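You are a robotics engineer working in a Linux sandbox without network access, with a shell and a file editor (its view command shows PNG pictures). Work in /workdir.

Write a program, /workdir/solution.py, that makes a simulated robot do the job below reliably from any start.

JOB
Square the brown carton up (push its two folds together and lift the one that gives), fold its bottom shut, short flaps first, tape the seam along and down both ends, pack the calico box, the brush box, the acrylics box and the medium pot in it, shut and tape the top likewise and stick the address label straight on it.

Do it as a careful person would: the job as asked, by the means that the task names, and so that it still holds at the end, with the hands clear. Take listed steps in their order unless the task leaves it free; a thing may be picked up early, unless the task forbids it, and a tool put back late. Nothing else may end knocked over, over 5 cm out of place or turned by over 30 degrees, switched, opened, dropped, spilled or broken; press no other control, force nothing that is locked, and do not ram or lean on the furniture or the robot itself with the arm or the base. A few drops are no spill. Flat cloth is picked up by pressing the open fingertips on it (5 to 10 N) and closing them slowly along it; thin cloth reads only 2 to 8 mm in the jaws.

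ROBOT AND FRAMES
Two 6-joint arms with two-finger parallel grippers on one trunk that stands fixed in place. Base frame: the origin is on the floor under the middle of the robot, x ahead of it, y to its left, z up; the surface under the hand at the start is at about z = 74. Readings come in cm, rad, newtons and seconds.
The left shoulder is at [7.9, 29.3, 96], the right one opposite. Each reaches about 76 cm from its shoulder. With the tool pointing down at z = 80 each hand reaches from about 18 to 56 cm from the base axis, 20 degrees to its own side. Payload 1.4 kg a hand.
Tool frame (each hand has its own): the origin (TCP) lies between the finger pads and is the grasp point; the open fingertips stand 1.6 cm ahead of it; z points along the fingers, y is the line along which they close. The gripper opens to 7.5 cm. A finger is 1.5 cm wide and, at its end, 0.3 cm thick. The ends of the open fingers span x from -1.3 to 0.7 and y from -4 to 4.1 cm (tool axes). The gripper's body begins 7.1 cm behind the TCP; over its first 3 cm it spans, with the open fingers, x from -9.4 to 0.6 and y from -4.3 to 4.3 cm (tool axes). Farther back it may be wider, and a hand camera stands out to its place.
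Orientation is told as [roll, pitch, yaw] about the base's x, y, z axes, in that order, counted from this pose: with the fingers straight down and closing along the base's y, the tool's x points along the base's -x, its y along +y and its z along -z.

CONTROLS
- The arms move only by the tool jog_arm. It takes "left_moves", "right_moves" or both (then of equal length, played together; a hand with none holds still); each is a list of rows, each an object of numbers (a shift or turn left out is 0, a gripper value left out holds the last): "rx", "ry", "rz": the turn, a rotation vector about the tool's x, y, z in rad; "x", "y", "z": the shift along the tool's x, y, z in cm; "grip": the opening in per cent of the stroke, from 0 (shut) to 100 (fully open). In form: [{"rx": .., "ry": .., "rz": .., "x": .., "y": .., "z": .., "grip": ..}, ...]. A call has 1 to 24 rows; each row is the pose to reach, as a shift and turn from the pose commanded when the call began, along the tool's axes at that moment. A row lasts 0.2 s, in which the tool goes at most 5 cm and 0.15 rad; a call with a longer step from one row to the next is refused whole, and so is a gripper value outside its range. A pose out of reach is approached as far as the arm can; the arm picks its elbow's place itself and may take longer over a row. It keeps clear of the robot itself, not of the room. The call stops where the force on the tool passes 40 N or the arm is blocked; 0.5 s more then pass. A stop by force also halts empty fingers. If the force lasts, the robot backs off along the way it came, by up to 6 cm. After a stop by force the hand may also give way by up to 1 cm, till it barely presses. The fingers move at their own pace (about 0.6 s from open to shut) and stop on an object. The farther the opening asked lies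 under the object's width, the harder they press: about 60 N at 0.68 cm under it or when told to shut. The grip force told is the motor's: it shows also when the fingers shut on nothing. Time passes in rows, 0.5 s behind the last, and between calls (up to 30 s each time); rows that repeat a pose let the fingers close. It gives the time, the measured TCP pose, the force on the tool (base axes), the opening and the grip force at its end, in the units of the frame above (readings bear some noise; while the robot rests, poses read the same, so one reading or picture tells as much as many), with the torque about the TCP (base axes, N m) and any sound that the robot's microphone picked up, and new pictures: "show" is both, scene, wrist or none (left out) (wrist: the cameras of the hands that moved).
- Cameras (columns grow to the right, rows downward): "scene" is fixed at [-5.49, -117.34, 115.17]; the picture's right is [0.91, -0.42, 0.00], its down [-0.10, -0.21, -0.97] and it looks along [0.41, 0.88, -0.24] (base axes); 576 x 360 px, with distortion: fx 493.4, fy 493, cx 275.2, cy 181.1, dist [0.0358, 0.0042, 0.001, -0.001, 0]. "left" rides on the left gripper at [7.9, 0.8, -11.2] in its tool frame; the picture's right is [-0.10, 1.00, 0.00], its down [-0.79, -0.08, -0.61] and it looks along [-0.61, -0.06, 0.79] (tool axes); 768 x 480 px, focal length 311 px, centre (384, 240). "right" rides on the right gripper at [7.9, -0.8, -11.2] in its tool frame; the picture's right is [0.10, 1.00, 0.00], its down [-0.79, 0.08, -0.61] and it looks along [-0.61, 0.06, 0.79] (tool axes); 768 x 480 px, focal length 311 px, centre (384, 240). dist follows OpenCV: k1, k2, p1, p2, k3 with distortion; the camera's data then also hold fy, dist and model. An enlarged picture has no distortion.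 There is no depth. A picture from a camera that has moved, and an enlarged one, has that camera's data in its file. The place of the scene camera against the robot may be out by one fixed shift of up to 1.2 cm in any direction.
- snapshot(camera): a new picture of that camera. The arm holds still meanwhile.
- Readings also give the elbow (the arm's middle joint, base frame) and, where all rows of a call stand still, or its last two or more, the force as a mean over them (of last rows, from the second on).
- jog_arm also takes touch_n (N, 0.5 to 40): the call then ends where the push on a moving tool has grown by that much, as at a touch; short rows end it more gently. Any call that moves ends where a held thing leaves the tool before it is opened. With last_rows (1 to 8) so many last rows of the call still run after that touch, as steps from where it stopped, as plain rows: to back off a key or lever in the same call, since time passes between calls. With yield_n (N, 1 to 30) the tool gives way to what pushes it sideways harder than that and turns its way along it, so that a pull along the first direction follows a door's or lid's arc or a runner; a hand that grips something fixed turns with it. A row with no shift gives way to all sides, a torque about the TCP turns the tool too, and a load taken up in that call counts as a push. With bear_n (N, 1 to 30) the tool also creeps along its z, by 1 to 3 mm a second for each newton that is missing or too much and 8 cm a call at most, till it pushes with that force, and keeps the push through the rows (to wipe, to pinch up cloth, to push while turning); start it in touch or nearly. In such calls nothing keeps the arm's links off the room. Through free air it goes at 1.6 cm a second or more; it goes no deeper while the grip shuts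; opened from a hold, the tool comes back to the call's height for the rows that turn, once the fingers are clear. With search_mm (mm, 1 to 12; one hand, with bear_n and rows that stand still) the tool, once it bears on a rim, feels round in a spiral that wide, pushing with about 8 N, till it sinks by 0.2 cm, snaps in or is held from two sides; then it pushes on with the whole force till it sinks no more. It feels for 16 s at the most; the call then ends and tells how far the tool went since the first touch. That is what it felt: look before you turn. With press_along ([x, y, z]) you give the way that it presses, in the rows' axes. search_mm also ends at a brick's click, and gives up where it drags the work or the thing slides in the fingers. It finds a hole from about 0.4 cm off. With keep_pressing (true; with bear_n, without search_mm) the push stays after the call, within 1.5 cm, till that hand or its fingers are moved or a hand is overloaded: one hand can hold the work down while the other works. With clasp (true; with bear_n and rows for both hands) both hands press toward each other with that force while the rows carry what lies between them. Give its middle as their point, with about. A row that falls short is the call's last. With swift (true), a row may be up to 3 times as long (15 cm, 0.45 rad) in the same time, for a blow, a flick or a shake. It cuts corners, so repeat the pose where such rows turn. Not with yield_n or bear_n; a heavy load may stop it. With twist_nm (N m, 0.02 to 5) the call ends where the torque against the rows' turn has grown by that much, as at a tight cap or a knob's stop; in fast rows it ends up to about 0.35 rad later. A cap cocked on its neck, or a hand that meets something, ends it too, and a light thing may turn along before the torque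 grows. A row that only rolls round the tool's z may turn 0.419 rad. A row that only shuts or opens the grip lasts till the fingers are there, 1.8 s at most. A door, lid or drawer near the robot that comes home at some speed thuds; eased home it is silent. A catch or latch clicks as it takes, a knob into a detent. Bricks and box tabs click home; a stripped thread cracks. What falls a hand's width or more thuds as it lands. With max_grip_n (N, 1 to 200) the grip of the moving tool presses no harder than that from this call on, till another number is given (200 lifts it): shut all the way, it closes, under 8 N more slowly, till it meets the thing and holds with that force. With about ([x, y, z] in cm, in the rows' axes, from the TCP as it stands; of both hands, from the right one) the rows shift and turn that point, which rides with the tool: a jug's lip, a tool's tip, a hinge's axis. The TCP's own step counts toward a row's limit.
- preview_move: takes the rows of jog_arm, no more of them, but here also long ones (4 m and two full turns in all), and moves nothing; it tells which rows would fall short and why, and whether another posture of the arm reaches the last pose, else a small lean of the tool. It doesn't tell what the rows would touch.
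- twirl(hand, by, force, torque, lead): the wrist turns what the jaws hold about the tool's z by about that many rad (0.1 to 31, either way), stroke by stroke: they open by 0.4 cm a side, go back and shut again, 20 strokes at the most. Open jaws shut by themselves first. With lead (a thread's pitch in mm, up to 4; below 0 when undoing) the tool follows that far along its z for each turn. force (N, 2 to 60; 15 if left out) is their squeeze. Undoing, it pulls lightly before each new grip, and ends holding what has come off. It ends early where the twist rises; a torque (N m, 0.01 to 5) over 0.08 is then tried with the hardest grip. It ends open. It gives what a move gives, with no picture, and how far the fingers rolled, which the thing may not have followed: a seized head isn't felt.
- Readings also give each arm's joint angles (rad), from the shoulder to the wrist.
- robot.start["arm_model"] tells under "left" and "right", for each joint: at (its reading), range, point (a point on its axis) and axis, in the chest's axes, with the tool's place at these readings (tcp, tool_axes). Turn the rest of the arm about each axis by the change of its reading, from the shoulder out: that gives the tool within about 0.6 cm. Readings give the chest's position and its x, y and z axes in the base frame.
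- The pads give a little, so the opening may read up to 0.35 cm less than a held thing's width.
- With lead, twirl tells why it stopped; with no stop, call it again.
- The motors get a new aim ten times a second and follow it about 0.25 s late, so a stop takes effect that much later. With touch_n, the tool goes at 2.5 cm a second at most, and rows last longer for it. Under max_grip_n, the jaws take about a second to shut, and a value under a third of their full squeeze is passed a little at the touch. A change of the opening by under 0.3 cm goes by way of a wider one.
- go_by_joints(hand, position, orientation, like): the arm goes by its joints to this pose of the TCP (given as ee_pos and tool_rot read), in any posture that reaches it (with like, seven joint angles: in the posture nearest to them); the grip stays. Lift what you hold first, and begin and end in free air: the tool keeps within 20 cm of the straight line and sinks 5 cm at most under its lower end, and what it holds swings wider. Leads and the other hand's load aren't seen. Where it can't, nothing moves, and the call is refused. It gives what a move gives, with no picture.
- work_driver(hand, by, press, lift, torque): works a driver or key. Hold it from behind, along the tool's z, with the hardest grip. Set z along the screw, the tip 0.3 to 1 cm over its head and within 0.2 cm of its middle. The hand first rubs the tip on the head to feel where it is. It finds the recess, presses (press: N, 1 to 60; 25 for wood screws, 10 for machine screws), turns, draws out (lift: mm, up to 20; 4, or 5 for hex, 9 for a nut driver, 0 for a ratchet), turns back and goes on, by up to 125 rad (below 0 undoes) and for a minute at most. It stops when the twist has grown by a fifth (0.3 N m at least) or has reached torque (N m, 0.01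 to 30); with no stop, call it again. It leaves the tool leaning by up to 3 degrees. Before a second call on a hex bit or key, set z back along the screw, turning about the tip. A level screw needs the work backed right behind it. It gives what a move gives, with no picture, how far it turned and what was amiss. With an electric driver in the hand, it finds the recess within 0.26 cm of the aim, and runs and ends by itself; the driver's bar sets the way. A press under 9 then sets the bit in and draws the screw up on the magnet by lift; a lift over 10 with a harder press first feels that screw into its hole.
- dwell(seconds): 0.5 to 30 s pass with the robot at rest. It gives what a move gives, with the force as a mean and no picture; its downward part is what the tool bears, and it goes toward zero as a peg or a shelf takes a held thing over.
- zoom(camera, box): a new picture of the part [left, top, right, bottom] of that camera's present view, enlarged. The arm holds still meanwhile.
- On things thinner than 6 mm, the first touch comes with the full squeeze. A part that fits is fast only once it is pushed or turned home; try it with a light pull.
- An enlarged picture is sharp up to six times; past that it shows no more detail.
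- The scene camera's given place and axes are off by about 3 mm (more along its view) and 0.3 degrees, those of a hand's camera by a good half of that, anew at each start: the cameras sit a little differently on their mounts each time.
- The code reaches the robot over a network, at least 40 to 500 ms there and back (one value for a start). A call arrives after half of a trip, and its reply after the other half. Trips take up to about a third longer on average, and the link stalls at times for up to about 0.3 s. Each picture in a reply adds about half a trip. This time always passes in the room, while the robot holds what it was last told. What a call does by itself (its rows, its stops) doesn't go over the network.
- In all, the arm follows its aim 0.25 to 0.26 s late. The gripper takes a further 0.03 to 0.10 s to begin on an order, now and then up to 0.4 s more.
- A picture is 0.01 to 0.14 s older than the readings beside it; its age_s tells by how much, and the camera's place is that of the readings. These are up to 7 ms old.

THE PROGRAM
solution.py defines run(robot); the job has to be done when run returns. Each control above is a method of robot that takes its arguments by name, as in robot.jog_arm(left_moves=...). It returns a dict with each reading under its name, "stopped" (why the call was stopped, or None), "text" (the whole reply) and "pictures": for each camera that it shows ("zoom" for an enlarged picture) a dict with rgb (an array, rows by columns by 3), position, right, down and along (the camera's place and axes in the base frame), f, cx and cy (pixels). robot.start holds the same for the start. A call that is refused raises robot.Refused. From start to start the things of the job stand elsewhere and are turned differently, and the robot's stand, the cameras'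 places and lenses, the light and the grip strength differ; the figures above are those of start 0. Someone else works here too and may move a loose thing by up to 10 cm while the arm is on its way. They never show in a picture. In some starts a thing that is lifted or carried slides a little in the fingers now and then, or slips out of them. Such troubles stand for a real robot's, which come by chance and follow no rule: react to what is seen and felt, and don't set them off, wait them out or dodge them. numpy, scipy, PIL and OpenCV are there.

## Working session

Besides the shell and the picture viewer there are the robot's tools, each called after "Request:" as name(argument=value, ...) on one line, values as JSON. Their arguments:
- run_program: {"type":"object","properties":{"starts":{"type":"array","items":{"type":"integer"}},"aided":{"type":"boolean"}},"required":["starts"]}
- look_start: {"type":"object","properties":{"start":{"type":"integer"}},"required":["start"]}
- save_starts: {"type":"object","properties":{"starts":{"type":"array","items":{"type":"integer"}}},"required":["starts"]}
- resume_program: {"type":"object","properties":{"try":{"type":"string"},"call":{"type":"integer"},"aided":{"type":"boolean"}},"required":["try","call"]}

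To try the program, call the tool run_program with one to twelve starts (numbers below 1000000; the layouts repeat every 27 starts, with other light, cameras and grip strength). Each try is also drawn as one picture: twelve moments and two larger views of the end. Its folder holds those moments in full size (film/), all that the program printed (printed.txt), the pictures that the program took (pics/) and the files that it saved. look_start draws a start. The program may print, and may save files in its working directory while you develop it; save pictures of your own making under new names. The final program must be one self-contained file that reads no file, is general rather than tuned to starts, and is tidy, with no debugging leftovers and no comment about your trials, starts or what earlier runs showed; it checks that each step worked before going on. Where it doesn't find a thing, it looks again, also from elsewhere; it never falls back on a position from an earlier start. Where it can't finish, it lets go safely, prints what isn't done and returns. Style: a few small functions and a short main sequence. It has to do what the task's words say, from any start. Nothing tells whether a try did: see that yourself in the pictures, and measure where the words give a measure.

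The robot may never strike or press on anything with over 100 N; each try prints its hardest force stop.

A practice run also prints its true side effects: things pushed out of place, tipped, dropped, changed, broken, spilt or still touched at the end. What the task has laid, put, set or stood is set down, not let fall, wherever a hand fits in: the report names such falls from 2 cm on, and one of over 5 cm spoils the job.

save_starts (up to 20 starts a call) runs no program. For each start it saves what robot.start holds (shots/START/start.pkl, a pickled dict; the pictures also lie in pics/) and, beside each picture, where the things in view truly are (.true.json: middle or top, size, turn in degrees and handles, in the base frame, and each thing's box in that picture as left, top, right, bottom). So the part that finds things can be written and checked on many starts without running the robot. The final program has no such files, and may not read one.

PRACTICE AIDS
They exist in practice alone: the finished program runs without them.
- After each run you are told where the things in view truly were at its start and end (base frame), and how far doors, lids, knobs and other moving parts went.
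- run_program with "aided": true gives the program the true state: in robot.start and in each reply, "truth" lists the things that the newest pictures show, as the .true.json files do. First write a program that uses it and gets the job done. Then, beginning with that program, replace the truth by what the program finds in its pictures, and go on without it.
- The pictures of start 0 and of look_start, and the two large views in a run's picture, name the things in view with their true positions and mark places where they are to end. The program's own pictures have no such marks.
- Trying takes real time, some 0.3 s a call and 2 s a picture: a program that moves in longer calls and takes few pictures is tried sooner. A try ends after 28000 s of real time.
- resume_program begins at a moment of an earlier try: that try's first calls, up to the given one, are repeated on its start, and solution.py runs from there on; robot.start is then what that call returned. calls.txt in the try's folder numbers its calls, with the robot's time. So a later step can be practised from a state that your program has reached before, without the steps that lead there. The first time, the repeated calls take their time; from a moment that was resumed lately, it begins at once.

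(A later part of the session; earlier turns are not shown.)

```bash
cd /workdir && wc -l src/*.py && cat src/h_close.py
```

```text
  417 src/a_core.py
  163 src/b_calib.py
   20 src/c_survey.py
  137 src/d_see.py
  175 src/e_things.py
  164 src/f_bench.py
  193 src/g_square.py
  294 src/h_close.py
  124 src/i_pack.py
   39 src/j_main.py
  132 src/z_dev.py
 1858 total


# ---------------------------------------------------------------- folding and taping

def on_flap(side, angle, up, along=0.0, out=0.35):
    """A point by a flap, from the middle of the carton's mouth."""
    hinge = shift(7.5) if side % 2 else shift(11, 0, -0.4)
    return apply(turn('z', 90 * side) @ hinge @ turn('y', -angle), [out, along, up])


def edge_at(point, bearing, dip, back=0.0):
    """The fingers' straight edge on a point, so far back from their tips."""
    return hand_at(point, toward(bearing, dip), -UP, EDGE - back * UP)


def astride(side, angle, x, up, bearing, dip, out=0.17):
    """The jaws on both faces of a long flap."""
    sign = 2 - side
    return shift(y=7.5 * sign) @ turn('x', sign * angle) @ edge_at([x, sign * out, up], bearing, dip)


def against(carton, side, angle):
    """The push that folds a flap to an angle, and in the end pins the carton down."""
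    inward, down = (np.interp(angle, [0, 50, 90], forces) for forces in ([4, 4.5, 0], [0, 2, 9]))
    share = np.clip((angle - min(carton.flaps[side], 70)) / 20, 0, 1)
    return share * (inward * toward(carton.values[2] + 90 * side + 180, 0) - down * UP)


def pressing(carton, side, angle, out=0.5):
    """The right fingertips, nearly upright, on the far or the right flap, and their push."""
    up, along, camera_side = {FAR: (5.8, 3.5, 175), RIGHT: (4.9, 5.5, 207)}[side]
    T = hand_at(on_flap(side, angle, up, along, out), toward(70, 82), toward(camera_side, 0), EDGE)
    return carton.mouth @ T, against(carton, side, angle) * (out < 1)


def fold_far_flap(bench):
    """Fold and hold the far short flap with the right hand, while two left fingers keep the carton square."""
    rig, carton, rest = bench.rig, bench.carton, bench.carton.flaps[FAR]
    back = carton.mouth @ hand_at([-11.35, 2.5, -1], toward(0, 30), -UP)
    bench.travel(back @ shift(z=-3), pressing(carton, FAR, rest - 25)[0], jaws=(7.5, 0))
    rig.settle(*HANDS, tries=1)
    rig.move(back, pressing(carton, FAR, rest)[0], speed=6, hold=0)
    way = [pressing(carton, FAR, angle) for angle in np.linspace(rest, 95, 10)[1:]]
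    rig.move(rig.left.bracing(way, 0.9), way, speed=5); say('far','l','r')
    require(rig.right.lag < 2.5, 'the far flap is not folded')


def fold_near_flap(bench):
    """Fold the near short flap with one left finger, the jaws astride the right long flap."""
    rig, carton = bench.rig, bench.carton
    way = [(carton.mouth @ shift(*on_flap(NEAR, angle, 4.8, 4, 0.6)) @ turn('x', -carton.flaps[RIGHT] / 2)
            @ edge_at([0, -3.25, 0], angle / 10 - 4, 30), 0.7 * against(carton, NEAR, angle))
           for angle in np.linspace(-15, 95, 12)]
    rig.move([rig.left.pose @ shift(z=-3), way[0]], grips=dict(left=6.5))
    rig.move(way, rig.right.bracing(way, 0.9), speed=6); say('near','l','r')
    require(rig.left.lag < 2.5, 'the near flap is not folded')


def roll_right_flap(bench):
    """Crease the right long flap in the left jaws; let go, it leans over the short ones and keeps them down."""
    rig, carton = bench.rig, bench.carton

    def roll(angle, back=0):
        up, bearing, out, press = (np.interp(angle, [0, 30, 50, 70], values) for values in (
            [-0.2, -0.2, 0.6, 1.5], [8, 8, 10, 5], [-0.15, -0.15, -0.25, 0.17], [4.5, 4, 3, 1]))
        return carton.mouth @ astride(RIGHT, angle - back, -6.5, up, bearing, 30, out), -press * UP
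    rig.move([roll(0)] * 2, speed=4, grips=dict(left=[6.5, 1.7]), hold=2); say('shut','l')
    rig.move([roll(angle) for angle in range(10, 51, 5)], speed=7, hold=0); say('50','l')
    rig.move([roll(angle) for angle in range(55, 91, 5)], speed=7, hold=14, grips=dict(left=[1.7, 0, 0, 0, 0])); say('roll','l')
    rig.move(roll(90, 40), speed=8, grips=dict(left=[0.8, 1.2, 2]), hold=0)
    rig.move([(carton.mouth @ astride(RIGHT, 45, x, 3, 5, 27), FREE) for x in (-7, -14)], speed=8, grips=dict(left=2.5)); say('off','l','r')
    rig.move(right=[pressing(carton, FAR, 90, out) for out in (1, 8)], speed=10); say('free')
    carton.flaps[[FAR, NEAR, RIGHT]] = 86, 86, 38


def half_folded(carton):
    return np.all(carton.flaps[[FAR, NEAR, RIGHT]] > [65, 65, 32])


def held_shut(bench, arm, flaps):
    """Check that a hand's fingertips rest on the right long flap, and that this lies level."""
    bench.carton.flaps[:] = flaps
    bench.locate(bench.carton)
    tip = apply(inv(bench.carton.mouth) @ arm.pose, EDGE); print('   tip',_v(tip))
    require(np.all(np.abs(tip - [0, -3.2, 0.35]) < [10, 3.7, 1]), 'the flaps are not held shut')


def fold_long_flaps(bench):
    """Hold the carton by its left long flap and press the right one shut; then crease the left one."""
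    rig, flaps, K = bench.rig, bench.carton.flaps, bench.carton.mouth

    def pinch(angle, x=-7.5):
        return K @ astride(LEFT, angle, x, 4.5, 0, 20), FREE
    require(half_folded(bench.carton), 'the right flap does not stay over the short ones')
    pinch_flap(bench, pinch(flaps[LEFT])[0])
    rig.move((pinch(flaps[LEFT])[0], -5 * UP), hold=0)
    bench.visit(rig.right, pressing(bench.carton, RIGHT, flaps[RIGHT], 2.2)[0], 0)
    rig.move(right=[pressing(bench.carton, RIGHT, angle) for angle in np.linspace(flaps[RIGHT], 92, 6)[1:]], speed=6); say('first','l','r')
    rig.move([pinch(angle) for angle in np.linspace(flaps[LEFT], 75, 15)], speed=8, hold=9); say('75','l','r')
    rig.move([pinch(angle) for angle in range(70, 34, -5)], speed=8, grips=dict(left=[0.8, 1.5, 4]))
    rig.move([pinch(35, -14), shift(z=6) @ K @ astride(LEFT, 10, -14, 5, -20, 15)], hold=0)
    held_shut(bench, rig.right, (90, 38, 90, 90))


def bar_long_flaps(bench):
    """Press the left long flap shut with the left fingers laid across both, and take the right hand off."""
    rig, K = bench.rig, bench.carton.mouth

    def bar(angle, press=0, above=0):
        bearing = np.interp(angle, [35, 80], [-50, -72])
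        return K @ edge_at(on_flap(LEFT, angle, 7.5) + above * UP, bearing, 8, 2.4), -press * UP
    bench.travel(bar(33, 0, 3)[0], jaws=(1, None))
    rig.move([bar(33, 0, 1), bar(45)] + [bar(a, 5 + 3 * (a > 70)) for a in range(50, 91, 10)], speed=6); say('90','l','r')
    rig.move(right=lift_off(rig.right, 4))
    held_shut(bench, rig.left, 90)


def swivel_needed(bench, place):
    """By how much the tape gun has to be turned at a place for the right hand to reach its handle."""
    gun = bench.gun
    for by in sorted(range(-72, 73, 8), key=abs):
        if bench.holds(gun, on_table(*gun.swivelled(place, by)), [bench.rig.right], gun.styles()):
            return by + 15 * np.sign(by)
    raise Unfinished('the tape gun is out of reach')


def swivel_gun(bench, by):
    """Turn the tape gun where it lies, with the fingertips at the end of its handle."""
    rig, gun, side = bench.rig, bench.gun, np.sign(by)

    def peg(share, off, z):
        point = apply(on_table(*gun.swivelled(gun.values, share * by)), [-13, side * off - 1.7, z])
        outward = heading(point - rig.right.base)
        return hand_at(point, toward(outward, 48), toward(outward - 90 * side, 0))
    bench.visit(rig.right, peg(0, 4.8, 7), 0)
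    rig.move(right=[peg(0, 4.8, 3), *(peg(s, 2, 3) for s in np.linspace(0, 1, 5)), peg(1, 4.8, 3), peg(1, 4.8, 7)], speed=7)
    gun.values = gun.swivelled(gun.values, by)
    bench.locate(gun)


def ready_gun(bench):
    """Lay the tape gun so that the right hand can take it the way that it tapes; gives that grasp."""
    gun, arm = bench.gun, bench.rig.right
    grasp, kept = gun.grasp(180, 0, 20), [space((-12, 21), (-20, 8), bench.stand)] + bench.others(gun)
    if arm.ik(bench.locate(gun) @ grasp)[1] < -0.03:
        if by := swivel_needed(bench, gun.values):
            swivel_gun(bench, by)
        places = bench.places(gun, (58, -50, 48), range(-12, 25, 6), kept)
        require(carry(bench, gun, (place for place in places if reaches(arm, on_table(*place) @ grasp))),
                'the tape gun cannot be laid ready')
    return grasp


def take_gun(bench):
    """Take the tape gun for taping, and see how it sits in the hand."""
    gun, arm = bench.gun, bench.rig.right
    for _ in range(3):
        grasp = ready_gun(bench)
        with contextlib.suppress(Unfinished):
            take(bench, gun, arm, grasp)
            gun.find([bench.rig.look('right')], 2)
            return arm.hold(gun, inv(gun.pose) @ arm.pose)
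    raise Unfinished('the tape gun cannot be taken')


def put_gun_back(bench):
    gun, place = bench.gun, bench.gun_place
    if np.any(np.greater(gap(bench.locate(gun), on_table(*place)), (2.5, 12))):
        by = swivel_needed(bench, place)
        carry(bench, gun, bench.places(gun, gun.swivelled(place, by), (0, -8, 8), bench.others(gun), 0.5))
        if by:
            swivel_gun(bench, wrap(place[2] - gun.values[2]))
    require(np.all(np.less(gap(gun.pose, on_table(*place)), (4, 22))), 'the tape gun is not back in its place')


class Roller:
    """Leads the roller of the held tape gun: x runs along the seam, z is the height over it."""

    def __init__(self, bench):
        self.rig, self.arm, self.grasp = bench.rig, bench.rig.right, bench.rig.right.grasp
        self.K = bench.carton.mouth @ shift(z=0.35)
        self.arm.tip = apply(inv(self.grasp), Gun.ROLLER)

    @property
    def place(self):
        return apply(inv(self.K) @ self.arm.pose, self.arm.tip)[::2]

    def stage(self, x, z, tilt, push_x=0.0, push_z=0.0):
        away = np.interp(x, [-12.3, -10.5], [8, 0])   # from the left elbow
        T = self.K @ shift(x, 0, z) @ turn('x', 90 + away) @ turn('z', tilt - 90) @ shift(*-Gun.ROLLER)
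        return T @ self.grasp, self.K[:3, :3] @ [push_x, 0, push_z]

    def roll(self, *steps, braced=False, speed=3, hold=0):
        """Take the roller through steps; a bracing left hand pushes back."""
        way = [self.stage(*step) for step in steps]
        self.rig.move(self.rig.left.bracing(way) if braced else None, way, speed=speed, hold=hold); say(_v(steps[-1]),'r')
        return self.place

    def roll_to(self, x, z, tilt, push_x=0.0, push_z=0.0, **options):
        """Bring the roller to a place, making up for the soft arm's lag."""
        aim, pressed = np.array([x, z], float), np.abs([push_x, push_z]) > 1
        for _ in range(4):
            lag = (x, z) - self.roll((*aim, tilt, push_x, push_z), hold=1, **options)
            require(np.abs(lag * pressed).max() < 2, 'the tape gun ran off the carton')
            if np.abs(lag * ~pressed).max() < 0.5:
                break
            aim += 0.6 * lag * ~pressed
        return self.place

    def up_far_end(self):
        self.roll((17, -5, 10), (14.5, -5, 8), speed=10)
        self.roll((12.6, -5, 5))
        wall = self.roll_to(12.7, -5, 5, -5, braced=True)[0]
        self.roll_to(wall, -0.8, 5, -5, braced=True)
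        self.roll((wall, -0.8, 5), (wall, 2.4, 2), braced=True)
        self.K = self.K @ shift(wall - 12.65)

    def along_seam(self):
        self.roll_to(9.6, 2.3, 0)
        x, top = self.roll((9.7, 1, 0), hold=2)
        top = self.roll((x, top, 0, -0.3, -7), hold=2)[1]
        top = self.roll_to(5.7, top, 10, -0.5, -7)[1]
        self.rig.move(lift_off(self.rig.left, 4) + [self.K @ edge_at([0, 9, 3], -68, 33)])
        for x, tilt in ((-2, 25), (-7.5, 38), (-9.6, 42)):
            top = self.roll_to(x, top, tilt, -0.8, -7.5, speed=4)[1]
        return top

    def down_near_end(self, top):
        brace = self.K @ edge_at([1, 4.5, 0], -62, 37)
        self.roll((*self.place, 42), (-11.5, top + 0.3, 45), (-13.5, top - 0.8, 47))
        self.rig.move([shift(z=2) @ brace, brace, (brace, -11.5 * UP)], speed=8); say('brace','l')
        self.roll_to(-13.5, -1.4, 47)
        wall = self.roll((-12.3, -1.4, 47), hold=2)[0]
        wall = self.roll_to(wall, -1.4, 47, 6, braced=True)[0]
        self.roll_to(wall, -5.6, 47, 6, braced=True); shot('down',self.K[:3,3],18)
        self.roll((wall, -5.3, 47, 2), (wall - 0.4, -5.3, 28, 2), (wall - 2.4, -5, 28), braced=True, speed=4)


def run_tape(bench):
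    """Roll the tape up the far end, along the seam and down the near end, and cut it there."""
    rig, arm, roller = bench.rig, bench.rig.right, Roller(bench)
    rig.move(right=lift_off(arm, 6), speed=10)
    clear = arm.posture(shift(z=15) @ arm.fk(arm.goal)) * [1, 1, 1, 1, 1, 0] - [0.2, 0, 0, 0, 0, 0]
    rig.swing(right=clear, hold=0)
    rig.swing(right=roller.stage(24, 4, 10)[0], hold=0)
    with contextlib.suppress(Unfinished):
        roller.up_far_end()
        roller.down_near_end(roller.along_seam())
    x, z = roller.place
    rig.move(lift_off(rig.left, 5), [(arm.pose, FREE), roller.stage(1.08 * x, 6, 20 - 0.7 * x)], speed=10)
    bench.travel(PARK['left'])
    roller.roll((16, 6, 25), (24, 4, 10), speed=18)
    rig.swing(right=clear, hold=0)
    rig.swing(right=shift(z=6) @ bench.gun.pose @ roller.grasp, over=19.5, hold=0)
    require(arm.load, 'the tape gun slipped out of the fingers')


def shows_tape(view, K, x, z):
    """Whether the card on both sides of the seam has another colour than the card beside it."""
    pixels = view.project(apply(K, lattice([x], (-1, 1, -4.2, 4.2), [z + 0.35])))
    colours = tint(np.array([cv2.getRectSubPix(view.rgb, (3, 3), pixel).mean((0, 1)) for pixel in pixels]))
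    G.setdefault('con',[]).append(np.linalg.norm(colours[:2, :2] - colours[2:, :2], axis=1).min())
    return np.linalg.norm(colours[:2, :2] - colours[2:, :2], axis=1).min() > 0.07


def taped(bench):
    """Look at the seam and at both ends; tells whether all marks on them are under tape."""
    rig, carton = bench.rig, bench.carton
    bench.locate(carton)
    K = carton.mouth
    marks = [shows_tape(bench.view, K, x, 0) for x in np.linspace(-9.8, 9.8, 12)]
    for arm, x, bearing, distance in ((rig.right, 17, 115, 28), (rig.left, -11, -8, 35)):
        view = bench.look_at(arm, apply(K, [x, 0, -3]), distance, 40, carton.values[2] + bearing); view.info = 'carton', carton.values.copy(), carton.stance, True; keep('end',view)
        marks += [shows_tape(view, K, 11.35 * arm.side, z) for z in (-1.7, -3.2, -4.7)]
    print('tape',_v(np.array(G.pop('con'))*100,0))
    return all(marks) or G.get('dry')


def close_carton(bench, stance):
    """Stand the carton with an open end up, fold that shut and tape it."""
    stand_carton(bench, stance); checkpoint(f'stand{stance}')
    ready_gun(bench)
    if not half_folded(bench.carton):
        fold_far_flap(bench)
        fold_near_flap(bench)
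        roll_right_flap(bench)
        bench.locate(bench.carton, bench.carton.forms()[1:2])
        stand_carton(bench, stance)
    fold_long_flaps(bench)
    bar_long_flaps(bench); checkpoint(f'fold{stance}')
    take_gun(bench)
    run_tape(bench)
    put_down(bench, bench.rig.right, bench.gun.values)
    require(taped(bench), 'the tape does not cover the seam and both ends')
```

```bash
cd /workdir && cat src/a_core.py
```

```text
import contextlib
import itertools
import re

import cv2
import numpy as np
from scipy import sparse
from scipy.optimize import least_squares
from scipy.sparse.csgraph import connected_components
from scipy.spatial.transform import Rotation

HANDS = ('left', 'right')
TABLE = 74.0

# ---------------------------------------------------------------- geometry


def turn(axis, degrees):
    """The pose that turns about x, y or z."""
    i, j = {'x': (1, 2), 'y': (2, 0), 'z': (0, 1)}[axis]
    c, s = np.cos(np.radians(degrees)), np.sin(np.radians(degrees))
    T = np.eye(4)
    T[i, i], T[i, j], T[j, i], T[j, j] = c, -s, s, c
    return T


def shift(x=0.0, y=0.0, z=0.0):
    T = np.eye(4)
    T[:3, 3] = x, y, z
    return T


def pose(position, R):
    T = shift(*position)
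    T[:3, :3] = R
    return T


def inv(T):
    return pose(-T[:3, :3].T @ T[:3, 3], T[:3, :3].T)


def apply(T, points):
    return np.asarray(points, float) @ T[:3, :3].T + T[:3, 3]


def unit(v):
    return np.asarray(v, float) / np.linalg.norm(v, axis=-1, keepdims=True)


def rotvec(R):
    return Rotation.from_matrix(R[:3, :3]).as_rotvec()


def matrix(vector):
    return cv2.Rodrigues(np.asarray(vector, float))[0]


def blend(A, B, s):
    return pose(A[:3, 3] * (1 - s) + B[:3, 3] * s, matrix(s * rotvec(B @ inv(A))) @ A[:3, :3])


def gap(A, B):
    """Distance (cm) and angle (degrees) between two poses."""
    cosine = (np.trace(A[:3, :3].T @ B[:3, :3]) - 1) / 2
    return np.linalg.norm(A[:3, 3] - B[:3, 3]), np.degrees(np.arccos(np.clip(cosine, -1, 1)))


def wrap(degrees, period=360.0):
    return (degrees + period / 2) % period - period / 2


def heading(v):
    return np.degrees(np.arctan2(v[1], v[0]))


def toward(bearing, dip):
    return (turn('z', bearing) @ turn('y', dip))[:3, 0]


def on_table(x, y, bearing):
    return shift(x, y, TABLE) @ turn('z', bearing)


def lattice(*axes):
    return np.stack(np.meshgrid(*axes, indexing='ij'), -1).reshape(-1, len(axes)).astype(float)


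# ---------------------------------------------------------------- the arms

LIMITS = np.array([[-2.583, 3.019], [-1.536, 2.059], [0.56, 3.054],
                   [-1.536, 1.536], [0.035, 3.107], [-2.059, 2.059]])
FRICTION = np.radians([0.35, 1.1, 0.96, 0.83, 0.72, 0.62])  # how far each motor trails its aim
PLAY = np.radians([0.36, 0.1, 0.06, 0.38, 0.36, 0.87])      # how far each link can trail its motor
LEAD = FRICTION + PLAY * np.tanh(FRICTION / 0.01)
STIFFNESS = np.array([8000, 8000, 8000, 1000, 1000, 1000])  # N cm per rad
TIP = np.array([-0.3, 0.0, 1.6])
EDGE = np.array([0.55, 0.0, 1.6])                           # the end of the fingers' straight edge
DOWN = turn('y', 180)
FREE = np.zeros(3)
UP = np.array([0.0, 0.0, 1.0])
PARK = {'left': [-0.3, -0.5, 1.85, 1.2, 1.57, 0], 'right': [-0.45, -0.35, 1.85, 1.2, 1.57, 0]}


def hull(width):
    """Points on the outside of a hand with its jaws so far open."""
    finger = [[x, width / 2 + y, z] for back, y, z in ((-1, 0.3, 1.6), (-2.9, 0.8, -2), (-6, 1.4, -4.5), (-9.4, 2.1, -7))
              for x in (back, back / 2, 0.6)]
    return np.r_[finger, np.multiply(finger, [1, -1, 1]), lattice((-9.4, -4.4, 0.6), (-4.4, 0, 4.4), (-7.1, -10)),
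                 lattice((5, 9.6), (-1.9, 1.9), (-10.4, -12.9)), lattice((-8, -1), (-3.5, 3.5), (-14, -19))]


class Unfinished(Exception):
    """A step of the job has not worked."""


def require(condition, trouble):
    if not condition:
        raise Unfinished(trouble)


class Arm:
    """One arm's kinematics and what is known of its state."""

    def __init__(self, hand, start):
        self.hand, self.side = hand, 1 if hand == 'right' else -1
        self.base = np.array([6.0, -30.0 * self.side, 96.0])
        self.offset, self.drift = np.zeros(6), np.zeros(3)
        self.hold(None)
        self.read(start)
        self.sent, self.astray = self.motors, False
        self.relax()
        view = start['pictures'][hand]
        axes = Rotation.from_matrix(np.array([view['right'], view['down'], view['along']]).T)
        self.camera = inv(self.fk(self.motors)) @ pose(view['position'], axes.as_matrix())
        self.grey = np.median(view['rgb'][380:450, 250:500], axis=(0, 1))   # the gripper's own colour

    def read(self, reply):
        self.motors = np.delete(reply[self.hand + '_joint angles'], 2)
        self.width = reply[self.hand + '_gripper_width']
        self.force = np.array(reply[self.hand + '_wrist_force'])

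    def hold(self, thing, grasp=None):
        self.load, self.grasp, self.tip = thing, grasp, TIP

    def check_load(self):
        thing = self.load
        if thing and np.abs(self.width - thing.size[1:] + 0.1).min() > 0.6:
            self.hold(None)
            thing.lost = True
            raise Unfinished(f'the {thing.name} is not in the fingers')

    def relax(self):
        """Aim at where the arm is."""
        self.aim, self.goal = self.motors, self.joints
        self.lead, self.bias, self.give = np.zeros((3, 6))
        self.push = np.zeros(3)

    def row(self, aim, width):
        step = inv(self.fk(self.sent)) @ self.fk(aim)
        row = dict(zip(('x', 'y', 'z', 'rx', 'ry', 'rz'), map(float, np.r_[step[:3, 3], rotvec(step)])))
        return row if width is None else dict(row, grip=float(np.clip(width / 0.075, 0, 100)))

    @property
    def joints(self):
        """The true joint angles: the motors', their zero errors and the gears' play."""
        return self.motors + self.offset + PLAY * np.tanh((self.motors - self.sent) / 0.01)

    @property
    def pose(self):
        return self.fk(self.joints)

    @property
    def lag(self):
        return gap(self.pose, self.fk(self.goal))[0]

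    def bracing(self, way, share=0.6):
        """Stages in which the hand stays and meets a share of the other hand's sideways push along a way."""
        return [(self.fk(self.goal), self.push * UP - [share, share, 0] * push) for _, push in way]

    def chain(self, q):
        """The tool's pose, and a point on and the direction of each joint's axis."""
        d, s = np.degrees(q), self.side
        links = [shift(*self.base + self.drift) @ turn('z', s * d[0]), shift(2) @ turn('y', d[1]),
                 shift(z=26.4) @ turn('y', d[2]), shift(-6, 0, 24.5) @ turn('y', d[3]),
                 shift(z=7.4) @ turn('x', s * (d[4] - 90)), turn('z', s * d[5])]
        frames = np.array(list(itertools.accumulate(links, np.matmul)))
        axes = frames[range(6), :3, [2, 1, 1, 1, 0, 2]] * np.array([s, 1, 1, 1, s, s])[:, None]
        return frames[5] @ shift(4.4, 0, 16.63), frames[:, :3, 3], axes

    def fk(self, q):
        return self.chain(q)[0]

    def ik(self, T):
        """Joint angles for a pose, and the room (rad) left to the nearest limit."""
        wrist = apply(T, [-4.4, 0, -16.63]) - self.base - self.drift
        yaw = np.arctan2(wrist[1], wrist[0])
        R = (turn('z', -np.degrees(yaw)) @ T)[:3, :3]
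        pitch = np.arctan2(R[0, 2], R[2, 2]) % (2 * np.pi)
        bend = -np.arcsin(np.clip(R[1, 2], -1, 1))
        roll = np.arctan2(R[1, 0], R[1, 1])
        r = np.hypot(*wrist[:2]) - 2 - 7.4 * np.sin(pitch)
        z = wrist[2] - 7.4 * np.cos(pitch)
        upper, fore, crook = 26.4, np.hypot(24.5, 6), np.arctan2(6, 24.5)
        cosine = (r * r + z * z - upper ** 2 - fore ** 2) / (2 * upper * fore)
        elbow = np.arccos(np.clip(cosine, -1, 1))
        lift = np.arctan2(r, z) - np.arctan2(fore * np.sin(elbow), upper + fore * np.cos(elbow))
        q = np.array([self.side * yaw, lift, elbow + crook, pitch - lift - elbow - crook,
                      np.pi / 2 + self.side * bend, self.side * roll])
        motors = q - self.offset
        room = min(np.min(motors - LIMITS[:, 0]), np.min(LIMITS[:, 1] - motors))
        return q, room - 3 * max(cosine - 1, 0)

    def outline(self, T, width):
        """Points on the outside of the hand, its wrist motor and the forearm at a pose."""
        _, points, axes = self.chain(self.ik(T)[0])
        spine = np.r_[[points[4] - 6.5 * self.side * axes[4]], np.linspace(points[2], points[3], 5)]
        return np.r_[apply(T, hull(width)), np.concatenate(spine[:, None] + lattice(*[(-3, 3)] * 3))]

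    def extent(self):
        """Points on the outside of the hand and of its load, in the tool's frame."""
        return np.r_[hull(self.width), apply(inv(self.grasp), self.load.foot())] if self.load else hull(self.width)

    def vantage(self, target, distance, slope=85, bearing=None):
        """The posture in which the camera sees a point from a distance, as near to that slope as it can."""
        facing = shift(*target) @ turn('z', heading(target - self.base) if bearing is None else bearing)
        sight = self.camera @ turn('x', 15) @ turn('z', -90) @ shift(z=distance)
        options = [(*self.ik(facing @ turn('y', 90 + dip) @ turn('z', roll) @ inv(sight)), abs(dip - slope))
                   for dip in range(20, 95, 5) for roll in (0, 45, -45, 90, -90)]
        return max(options, key=lambda option: 300 * min(option[1], 0.08) - option[2])[0]

    def within_reach(self, T, room=0.05):
        """A pose, turned outward about the tip as far as the reach demands."""
        tip = apply(T, self.tip)
        axis = unit(np.cross(T[:3, 2], tip - self.base))
        leans = [0] if self.ik(T)[1] > room else np.arange(0, 0.9, 0.025)
        options = {lean: pose(tip, matrix(lean * axis)) @ shift(*-tip) @ T for lean in leans}
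        return options[max(leans, key=lambda lean: min(self.ik(options[lean])[1], room) - 0.5 * lean)]

    def posture(self, end):
        """The joint angles nearest to a pose, or to other joint angles, within the limits."""
        return np.clip(self.ik(self.within_reach(end))[0] if np.ndim(end) == 2 else end, *LIMITS.T + self.offset)

    def route(self, end, over):
        """Postures that take the hand and its load up to a height over the table, across and down to an end."""
        def raised(q, share=1.0):
            T, rise = self.fk(q), 0
            for _ in range(2):
                rise += max(TABLE + over - apply(self.fk(self.posture(shift(z=rise) @ T)), extent)[:, 2].min(), 0)
            return self.posture(shift(z=share * rise) @ T) if share * rise > 0 else q
        end, shares, extent = self.posture(end), (0, 0.2, 0.4, 0.7), self.extent()
        return np.array([raised(self.goal, s) for s in shares] + [raised(q) for q in np.linspace(self.goal, end, 7)]
                        + [raised(end, s) for s in shares[::-1]])

    def stages(self, way):
        """The (pose, push) pairs of a way, from the present goal on."""
        stages = [(self.fk(self.goal), self.push)]
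        for stage in way if isinstance(way, list) else [way]:
            T, push = stage if isinstance(stage, tuple) else (stage, stages[-1][1])
            stages.append((T, np.array(push, float)))
        return stages

    def aim_for(self, q, push):
        """The motors' aim that takes the joints on to q against their friction."""
        self.push = push
        give = self.strain(q)
        self.lead = np.clip(self.lead + 4 * (q - self.goal) + give - self.give, -LEAD, LEAD)
        self.goal, self.give = q, give
        aim = q - self.offset + self.lead + self.bias + give
        return np.clip(aim, LIMITS[:, 0] + 0.01, LIMITS[:, 1] - 0.01)

    def strain(self, q):
        """How far the soft joints give under the load and under the push that the tip is to exert."""
        T, points, axes = self.chain(q)
        torques = np.cross(axes, apply(T, self.tip) - points) @ self.push
        if self.load:
            middle = apply(T @ inv(self.grasp), self.load.solids[-1].mean(0))
            torques += np.cross(axes, middle - points)[:, 2] * self.load.weight
        return torques / STIFFNESS

    def felt(self):
        """The push that the tip exerts, told by how far the joints are off their aims."""
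        T, points, axes = self.chain(self.joints)
        give = np.cross(axes, apply(T, self.tip) - points) / STIFFNESS[:, None]
        extra = self.sent - self.motors - self.strain(self.joints) - self.lead * FRICTION / LEAD
        return self.push + np.linalg.lstsq(give / FRICTION[:, None], extra / FRICTION, rcond=None)[0]


class Rig:
    """Moves the hands along paths of true poses and takes pictures."""

    def __init__(self, robot):
        self.robot = robot
        self.arms = {hand: Arm(hand, robot.start) for hand in HANDS}
        self.left, self.right = self.arms['left'], self.arms['right']
        self.reply = robot.start

    def free_arms(self):
        return [arm for arm in self.arms.values() if not (arm.load or arm.push.any())]

    def play(self, aims, grips=None, **options):
        """Run rows of motor aims, with jaw widths spread over them."""
        count = max(map(len, aims.values()))
        rows = [{hand: [aims[hand][i] if hand in aims else arm.aim, None] for hand, arm in self.arms.items()}
                for i in range(count)]
        for hand, widths in (grips or {}).items():
            widths = np.atleast_1d(widths)
            for row, s in zip(rows, np.linspace(0, 1, count)):
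                row[hand][1] = np.interp(s, np.linspace(0, 1, len(widths)), widths)
        for hand, arm in self.arms.items():
            arm.aim = rows[-1][hand][0]
        interruptions = 0
        while rows:
            rows = self.subdivide(rows)
            hands = [hand for hand, arm in self.arms.items() if hand in aims or np.any(arm.sent != arm.aim)]
            stopped = self.send(rows[:24], hands, **options)
            done = re.search(r'row (\d+)', stopped)
            rows = rows[min(int(done[1]) if done else 24, len(rows)) - ('left the tool' in stopped):]
            interruptions += bool(stopped)
            strained = 'blocked' in stopped and len(self.free_arms()) < 2
            require(interruptions < 6 and (strained or re.search('^$|left the tool|out of reach', stopped)), stopped)

    def send(self, rows, hands, **options):
        """Run rows in one call; tells what cut them short, if anything did."""
        moves = {hand + '_moves': [self.arms[hand].row(*row[hand]) for row in rows] for hand in hands}
        self.reply = self.robot.jog_arm(**moves, **options)
        stopped, short = self.reply['stopped'], re.findall('out of reach.*', self.reply['text'])
        for hand, arm in self.arms.items():
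            arm.read(self.reply)
            arm.sent = arm.motors if stopped else rows[-1][hand][0]
            arm.astray = not stopped and (arm.astray or short and hand in hands)
            if arm.astray:
                self.anchor(arm)
        for arm in self.arms.values():
            arm.check_load()
        return stopped or ' '.join(short)

    def anchor(self, arm):
        """Rows that fall short leave the commanded pose unknown: make it the measured one."""
        arm.sent = arm.motors + arm.give + arm.lead / 2
        position, orientation, like = (self.reply[arm.hand + key] for key in ('_ee_pos', '_tool_rot', '_joint angles'))
        with contextlib.suppress(self.robot.Refused):
            self.robot.go_by_joints(hand=arm.hand, position=position, orientation=orientation, like=like)
            arm.sent, arm.astray = arm.motors, False

    def subdivide(self, rows):
        """Split rows that are longer than the controller allows."""
        short, last = [], {hand: arm.sent for hand, arm in self.arms.items()}
        for row in rows:
            gaps = [gap(arm.fk(last[hand]), arm.fk(row[hand][0])) for hand, arm in self.arms.items()]
            n = int(np.max(np.array(gaps) / [4.6, 7.9])) + 1
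            short += [{hand: [q + (last[hand] - q) * i / n, width] for hand, (q, width) in row.items()}
                      for i in reversed(range(n))]
            last = {hand: row[hand][0] for hand in row}
        return short

    def run_joints(self, paths, grips=None, hold=1, **options):
        aims = {hand: [self.arms[hand].aim_for(*step) for step in path] for hand, path in paths.items()}
        self.play({hand: a + a[-1:] * hold for hand, a in aims.items()}, grips, **options)

    def move(self, left=None, right=None, speed=15.0, **options):
        """Straight moves through a stage or a list of stages; two lists run in step.

        A stage is a pose, or a pose and the push that the tip is to exert there."""
        ways = {hand: self.arms[hand].stages(way) for hand, way in zip(HANDS, (left, right)) if way is not None}
        paths = {hand: [] for hand in ways}
        for k in range(1, max(map(len, ways.values()))):
            legs = {hand: way[k - 1] + way[k] for hand, way in ways.items()}
            sizes = np.array([(*gap(A, B), np.linalg.norm(b - a)) for A, a, B, b in legs.values()])
            n = int(np.max(sizes / [0.2 * speed, min(7.0, 0.8 * speed), 2.1])) + 1
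            for (hand, (A, a, B, b)), s in itertools.product(legs.items(), np.arange(1, n + 1) / n):
                paths[hand].append((self.arms[hand].posture(blend(A, B, s)), a + s * (b - a)))
        self.run_joints(paths, **options)

    def swing(self, left=None, right=None, over=0.0, **options):
        """Moves by the joints to poses or joint angles, keeping so high over the table on the way."""
        routes = {hand: self.arms[hand].route(end, over) for hand, end in zip(HANDS, (left, right)) if end is not None}
        steps = {hand: np.abs(np.diff(route, axis=0)).max(1) for hand, route in routes.items()}
        gone = {hand: np.r_[0, np.cumsum(step + np.minimum(step, 0.04))] for hand, step in steps.items()}
        shares = np.sin(np.linspace(0, np.pi / 2, int(max(g[-1] for g in gone.values()) / 0.22) + 3)[1:]) ** 2
        paths = {hand: np.transpose([np.interp(shares * gone[hand][-1], gone[hand], joint) for joint in route.T])
                 for hand, route in routes.items()}
        for hand in paths:
            self.arms[hand].bias = np.zeros(6)
        self.run_joints({hand: [(q, FREE) for q in path] for hand, path in paths.items()}, **options)

    def settle(self, *hands, within=0.2, tries=3):
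        """Correct what friction and load leave between the hands and their goals."""
        for _ in range(tries):
            aims = {}
            for hand in hands:
                arm = self.arms[hand]
                distance, angle = gap(arm.pose, arm.fk(arm.goal))
                if distance > within or angle > 6 * within:
                    miss = arm.goal - arm.joints
                    least = np.where(miss * arm.lead > 0, 0.002, 0.004)
                    miss[(np.abs(miss) < least) | (np.abs(arm.aim[:, None] - LIMITS).min(1) < 0.011)] = 0
                    arm.lead = np.where(miss * arm.lead < 0.8 * np.abs(miss) * LEAD, 0.8 * np.sign(miss) * LEAD, arm.lead)
                    arm.bias = arm.bias + 0.8 * miss
                    aims[hand] = [arm.aim_for(arm.goal, arm.push)] * 2
            if not aims:
                return
            self.play(aims)

    def grip(self, force=200, **widths):
        self.play({hand: [self.arms[hand].aim] * 2 for hand in widths}, widths, max_grip_n=force)

    def look(self, camera):
        picture = self.robot.snapshot(camera=camera)['pictures'][camera]
        return View(picture, self.arms.get(camera))


def hand_at(point, along, camera_side, own=TIP):
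    """The tool pose with its own point at a point, the fingers along one way and the camera on another side."""
    z = unit(along)
    y = unit(np.cross(z, camera_side))
    return pose(point, np.c_[np.cross(y, z), y, z]) @ shift(*-np.asarray(own))
```

```bash
cd /workdir && cat src/g_square.py src/j_main.py
```

```text
# ---------------------------------------------------------------- squaring the carton up

def space(xs, ys, at=(0, 0, 0)):
    return Thing('space', [], [block(xs, ys, (0, 9))], values=at)


def relay(bench):
    """Where the left hand lays things down for the right one."""
    return space((-22, -15), (-2, 15), bench.stand)


def make_room(bench):
    """Choose where the carton is to be squared and where it is to stand, and move the goods out of the way."""
    fixtures = [bench.label, bench.gun]
    mats = bench.places(space((-27, 19), (-7, 13)), (47.5, -22.5, -78), range(-48, 7, 6), fixtures)
    bench.mat = max(itertools.islice(mats, 200), key=lambda place: min(place[0], 47), default=None)
    bench.stand = next(bench.places(space((-6, 16), (-7, 12)), (45.7, -15, -42), [0], [bench.label]), None)
    require(bench.mat is not None and bench.stand is not None, 'there is no room to work')
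    kept = [space((-22.5, 19), (-12.3, 12.3), values) for values in (bench.mat, bench.carton.values[:3])]
    kept.append(space((-13, 17), (-12.3, 12.3), bench.stand))
    for thing in bench.goods:
        if min(room.distance(apply(thing.pose, thing.foot())) for room in kept) < 0.3:
            set_aside(bench, thing, kept + [relay(bench)])


def at_fold(arm, C, point, squeeze=0.0, lift=0.0, tilt=0.0):
    """Shut fingertips beside a point of the lying carton, and their push."""
    along = [tilt + 0.18 - 0.1 * arm.side, 0.25, -1]
    T = C @ shift(0.3 * arm.side) @ hand_at(point, along, [0, -1, 0])
    return arm.within_reach(T, 0.5), C[:3, :3] @ [-arm.side * squeeze, 0, lift]


def at_folds(rig, *stages):
    """Both hands' ways through stages of (carton's pose, distance from its fold, height, squeeze, lift)."""
    return [[at_fold(arm, C, [arm.side * (18.5 + off), -1, z], *push) for C, off, z, *push in stages]
            for arm in rig.arms.values()]


def span(rig):
    return np.linalg.norm(apply(rig.left.pose, TIP) - apply(rig.right.pose, TIP))


def touch_folds(bench):
    """Take the flat carton between the fingertips; tells whether it is between them."""
    rig, C = bench.rig, bench.carton.pose
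    bench.travel(*(way[0][0] for way in at_folds(rig, (C, 1.8, 2.5))), jaws=(0, 0))
    rig.move(*at_folds(rig, (C, 1.8, 0.3), (C, 1.6, 0.3, 0, -4), (C, 0, 0.3, 3, -4), (C, 0, 0.3, 7, -5)), speed=7)
    return span(rig) > 36.3


def slide_flat(bench, place):
    """Slide the flat carton between the fingertips to a place."""
    rig, C, goal = bench.rig, bench.carton.pose, on_table(*place)
    if touch_folds(bench):
        beyond = 1.6 / np.dot(gap(C, goal), [1, 0.2])   # the soft arms trail
        rig.move(*at_folds(rig, *((blend(C, goal, s), 0, 0.3, 6, -2) for s in np.linspace(0, 1 + beyond, 5))), speed=8)
        bench.carton.values[:3], C = place, goal
    rig.move(*at_folds(rig, (C, 0, 0.5), (C, 1, 1), (C, 1.5, 3)))


def right_fold(angle, y):
    """Where the right fold is, from the middle of the lower wall, when the walls stand at an angle."""
    return np.array([11, y, 0.3]) + 15 * toward(0, -angle)


def push_folds(bench, peak):
    """Push the two folds together, and lift the right one as it gives."""
    rig, B = bench.rig, bench.carton.pose @ shift(-7.5)

    def follow(*steps):
        stop, push = [], []
        for angle, force in steps:
            fold = right_fold(angle, -1)
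            stop.append(at_fold(rig.left, B, [-11, -1, 0.3], 0.6 * force, -12, max(angle - 45, 0) / 120))
            squeeze, _, down = force * unit(fold - [-11, -1, 0.3])
            push.append(at_fold(rig.right, B, fold - 0.55 * UP, squeeze, -down))
        return rig.move(stop, push, speed=8)
    if touch_folds(bench):
        follow((2, 9), (2, 18))
        follow((6, peak), (20, peak - 5), (30, 16), (45, 11)); say('45','l','r')
        if span(rig) < 36.3:
            follow((60, 8), (75, 6), (90, 5), (75, 4), (60, 3), (40, 0))
        else:
            follow((20, 8), (2, 6), (2, 0))
    rig.move([at_fold(rig.left, B, [-11 - z / 2, -1, 0.3 + z]) for z in (0, 4)],
             [at_fold(rig.right, B, [x, -1, 9]) for x in (25, 27)])
    bench.carton.values[:4] = *apply(B, [5.8, 0, 0])[:2], heading(B[:3, 0]), 40


def set_walls(bench, seconds):
    """Pin the carton down by a flap and hold its walls far past square, so that they spring back to square."""
    rig, carton = bench.rig, bench.carton
    angle = carton.values[3]
    B = carton.pose @ shift(-7.5 * np.cos(np.radians(angle)))

    def pin(y, z, press=0):
        return B @ hand_at([-1.5, y, z], [0.55, 0.7, -0.8], [-1, 0, 0]), -press * UP

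    def wall(a, off=0.5):
        return at_fold(rig.right, B, right_fold(a, -3) - 2.5 * toward(0, -max(a, 90)) + [off, 0, 0], tilt=-a / 300)
    bench.visit(rig.left, pin(-14, 2)[0], 0)
    rig.move([pin(-10, 1.8), pin(-10, 0.8), pin(-10, 0.9, 9)], speed=8)
    bench.visit(rig.right, wall(angle, 2.5)[0], 0)
    rig.move(right=[wall(a) for a in np.linspace(angle, 139, 11)], speed=10); say('over','l','r')
    rig.robot.dwell(seconds=seconds)
    rig.move(right=[wall(a) for a in np.linspace(130, 80, 5)] + [wall(80, 2)], speed=12)
    rig.move([pin(-10, 0.8), pin(-10.5, 2.5), pin(-14, 3)], speed=8)
    carton.values[:4] = *B[:2, 3], carton.values[2], 90
    bench.travel(right=PARK['right'])


def square_up(bench):
    carton = bench.carton
    for attempt in range(7):
        C = bench.locate(carton, carton.forms() if attempt else [])
        angle = carton.values[3]
        if angle > 86:
            return
        if angle > 20:
            set_walls(bench, 6)
        elif np.any(np.greater(gap(C, on_table(*bench.mat)), (3, 8))):
            slide_flat(bench, bench.mat)
        else:
            push_folds(bench, 26 + attempt)
    raise Unfinished('the carton does not come square')


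def clasp(axis, roll, off=0.0, aside=0.0, force=0.0):
    """Both hands' stages for holding the carton by its ends: two left fingers can roll it on one right finger."""
    left = shift(-11.35 - off) @ turn('x', roll) @ hand_at(FREE, toward(0, 37), -UP, [-1, 0, 1.6])
    right = hand_at([11.35, -aside, 0], [-0.42, 0.75, -0.5], [-0.2, -0.5, -0.75], EDGE + [0, 4.05, 0])
    return (axis @ left, force * axis[:3, 0]), (axis @ right, -force * axis[:3, 0])


def in_step(*pairs):
    return map(list, zip(*pairs))


def lift_carton(bench, pivot, by):
    """Clasp the carton at a pivot, turn its upper side away from the robot by so much, and set it on its stand."""
    rig, carton, form = bench.rig, bench.carton, bench.carton.values[3:]
    start = carton.axle(pivot)
    bench.travel(*(T for T, _ in clasp(start, 45, 3, 6)), jaws=(6.5, 1))
    rig.move(*clasp(start, 45, 2))
    rig.settle(*HANDS, tries=1)
    rig.move(*in_step(clasp(start, 45), clasp(start, 45, force=7)), speed=4, grips=dict(right=[1, 7.5, 7.5])); say('clasp','l','r')
    require(max(rig.left.lag, rig.right.lag) < 2.2, 'the carton is not clasped')
    carton.values = np.r_[bench.stand, carton.turned() if by else form]
    end, roll = carton.axle(apply(turn('x', -by), pivot)), 45 - by
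    high = [shift(z=TABLE + 17 - axis[2, 3] if by else 0.5) @ axis for axis in (start, end)]
    rig.move(*in_step(*(clasp(blend(*high, s), 45 - by * s, force=7) for s in np.linspace(0, 1, 10)),
                      clasp(end, roll, force=7)), speed=8); say('down','l','r')
    rig.move(*in_step(clasp(end, roll), clasp(end, roll, 2), clasp(end, roll, 3, 9)), speed=6,
             grips=dict(right=[7.5, 7.5, 1, 1, 1]))
    bench.locate(carton, [form])


def pinch_flap(bench, T):
    rig = bench.rig
    bench.visit(rig.left, T @ shift(z=-7), 4.5)
    rig.move(T, speed=10)
    rig.grip(25, left=0); say(f'pinch {rig.left.width}','l')
    require(rig.left.width > 0.1, 'the long flap is not between the fingers')


def drag_carton(bench):
    """Draw the carton by a long flap to where it is to stand."""
    rig, carton = bench.rig, bench.carton
    grasp = astride(LEFT, carton.flaps[LEFT], -4, 5.3, 0, 35)
    pinch_flap(bench, carton.mouth @ grasp)
    carton.values[:3] = bench.stand
    rig.move(carton.mouth @ grasp, speed=7)
    rig.settle('left'); say('dragged','l')
    rig.grip(left=4.5)
    rig.move(carton.mouth @ grasp @ shift(z=-7))
    bench.locate(carton)


def stand_carton(bench, stance):
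    """Bring the carton into a stance on the place where it is to stand."""
    carton = bench.carton
    for _ in range(6):
        if carton.stance == FLAT and bench.label.distance(apply(clasp(carton.axle(FREE), 45, 3)[0][0], hull(6.5))) < 2:
            lift_carton(bench, (0, 0, 3.5), 0)
        elif carton.stance < stance:
            lift_carton(bench, (0, -1.3, -(carton.stance == BOTTOM_UP)), 90)
        elif carton.flaps[LEFT] < 70 and np.any(np.greater(gap(carton.pose, on_table(*bench.stand)), (2.5, 7))):
            drag_carton(bench)
        else:
            return
    raise Unfinished('the carton does not stand as it should')


# ---------------------------------------------------------------- the job

JOB = {'make room': make_room,
       'square the carton up': square_up,
       'fold and tape its bottom': lambda bench: close_carton(bench, BOTTOM_UP),
       'turn it over': lambda bench: stand_carton(bench, UPRIGHT),
       'pack the goods': pack_goods,
       'fold and tape its top': lambda bench: close_carton(bench, UPRIGHT),
       'stick the label on': stick_label}


def persevere(bench, step):
    """Do a step; after a mishap, free the hands, look again and go on. Tells whether it got done."""
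    for attempt in range(6):
        try:
            if attempt:
                bench.locate(bench.carton, bench.carton.forms(), looks=2)
            step(bench)
            return True
        except Unfinished as mishap:
            print(f'Mishap: {mishap}.'); note_mishap()
            free_hands(bench)
    return False


def run(robot):
    undone = list(JOB)
    try:
        bench = Bench(Rig(robot))
        while undone and persevere(bench, JOB[undone[0]]):
            undone.pop(0)
        if not persevere(bench, put_gun_back):
            undone.append('put the tape gun back')
        bench.travel(**PARK)
    except (Unfinished, robot.Refused) as trouble:
        print(f'Stopped: {trouble}.')
    print(f'Not done: {", ".join(undone)}.' if undone else 'The carton is packed, taped and labelled.')
```

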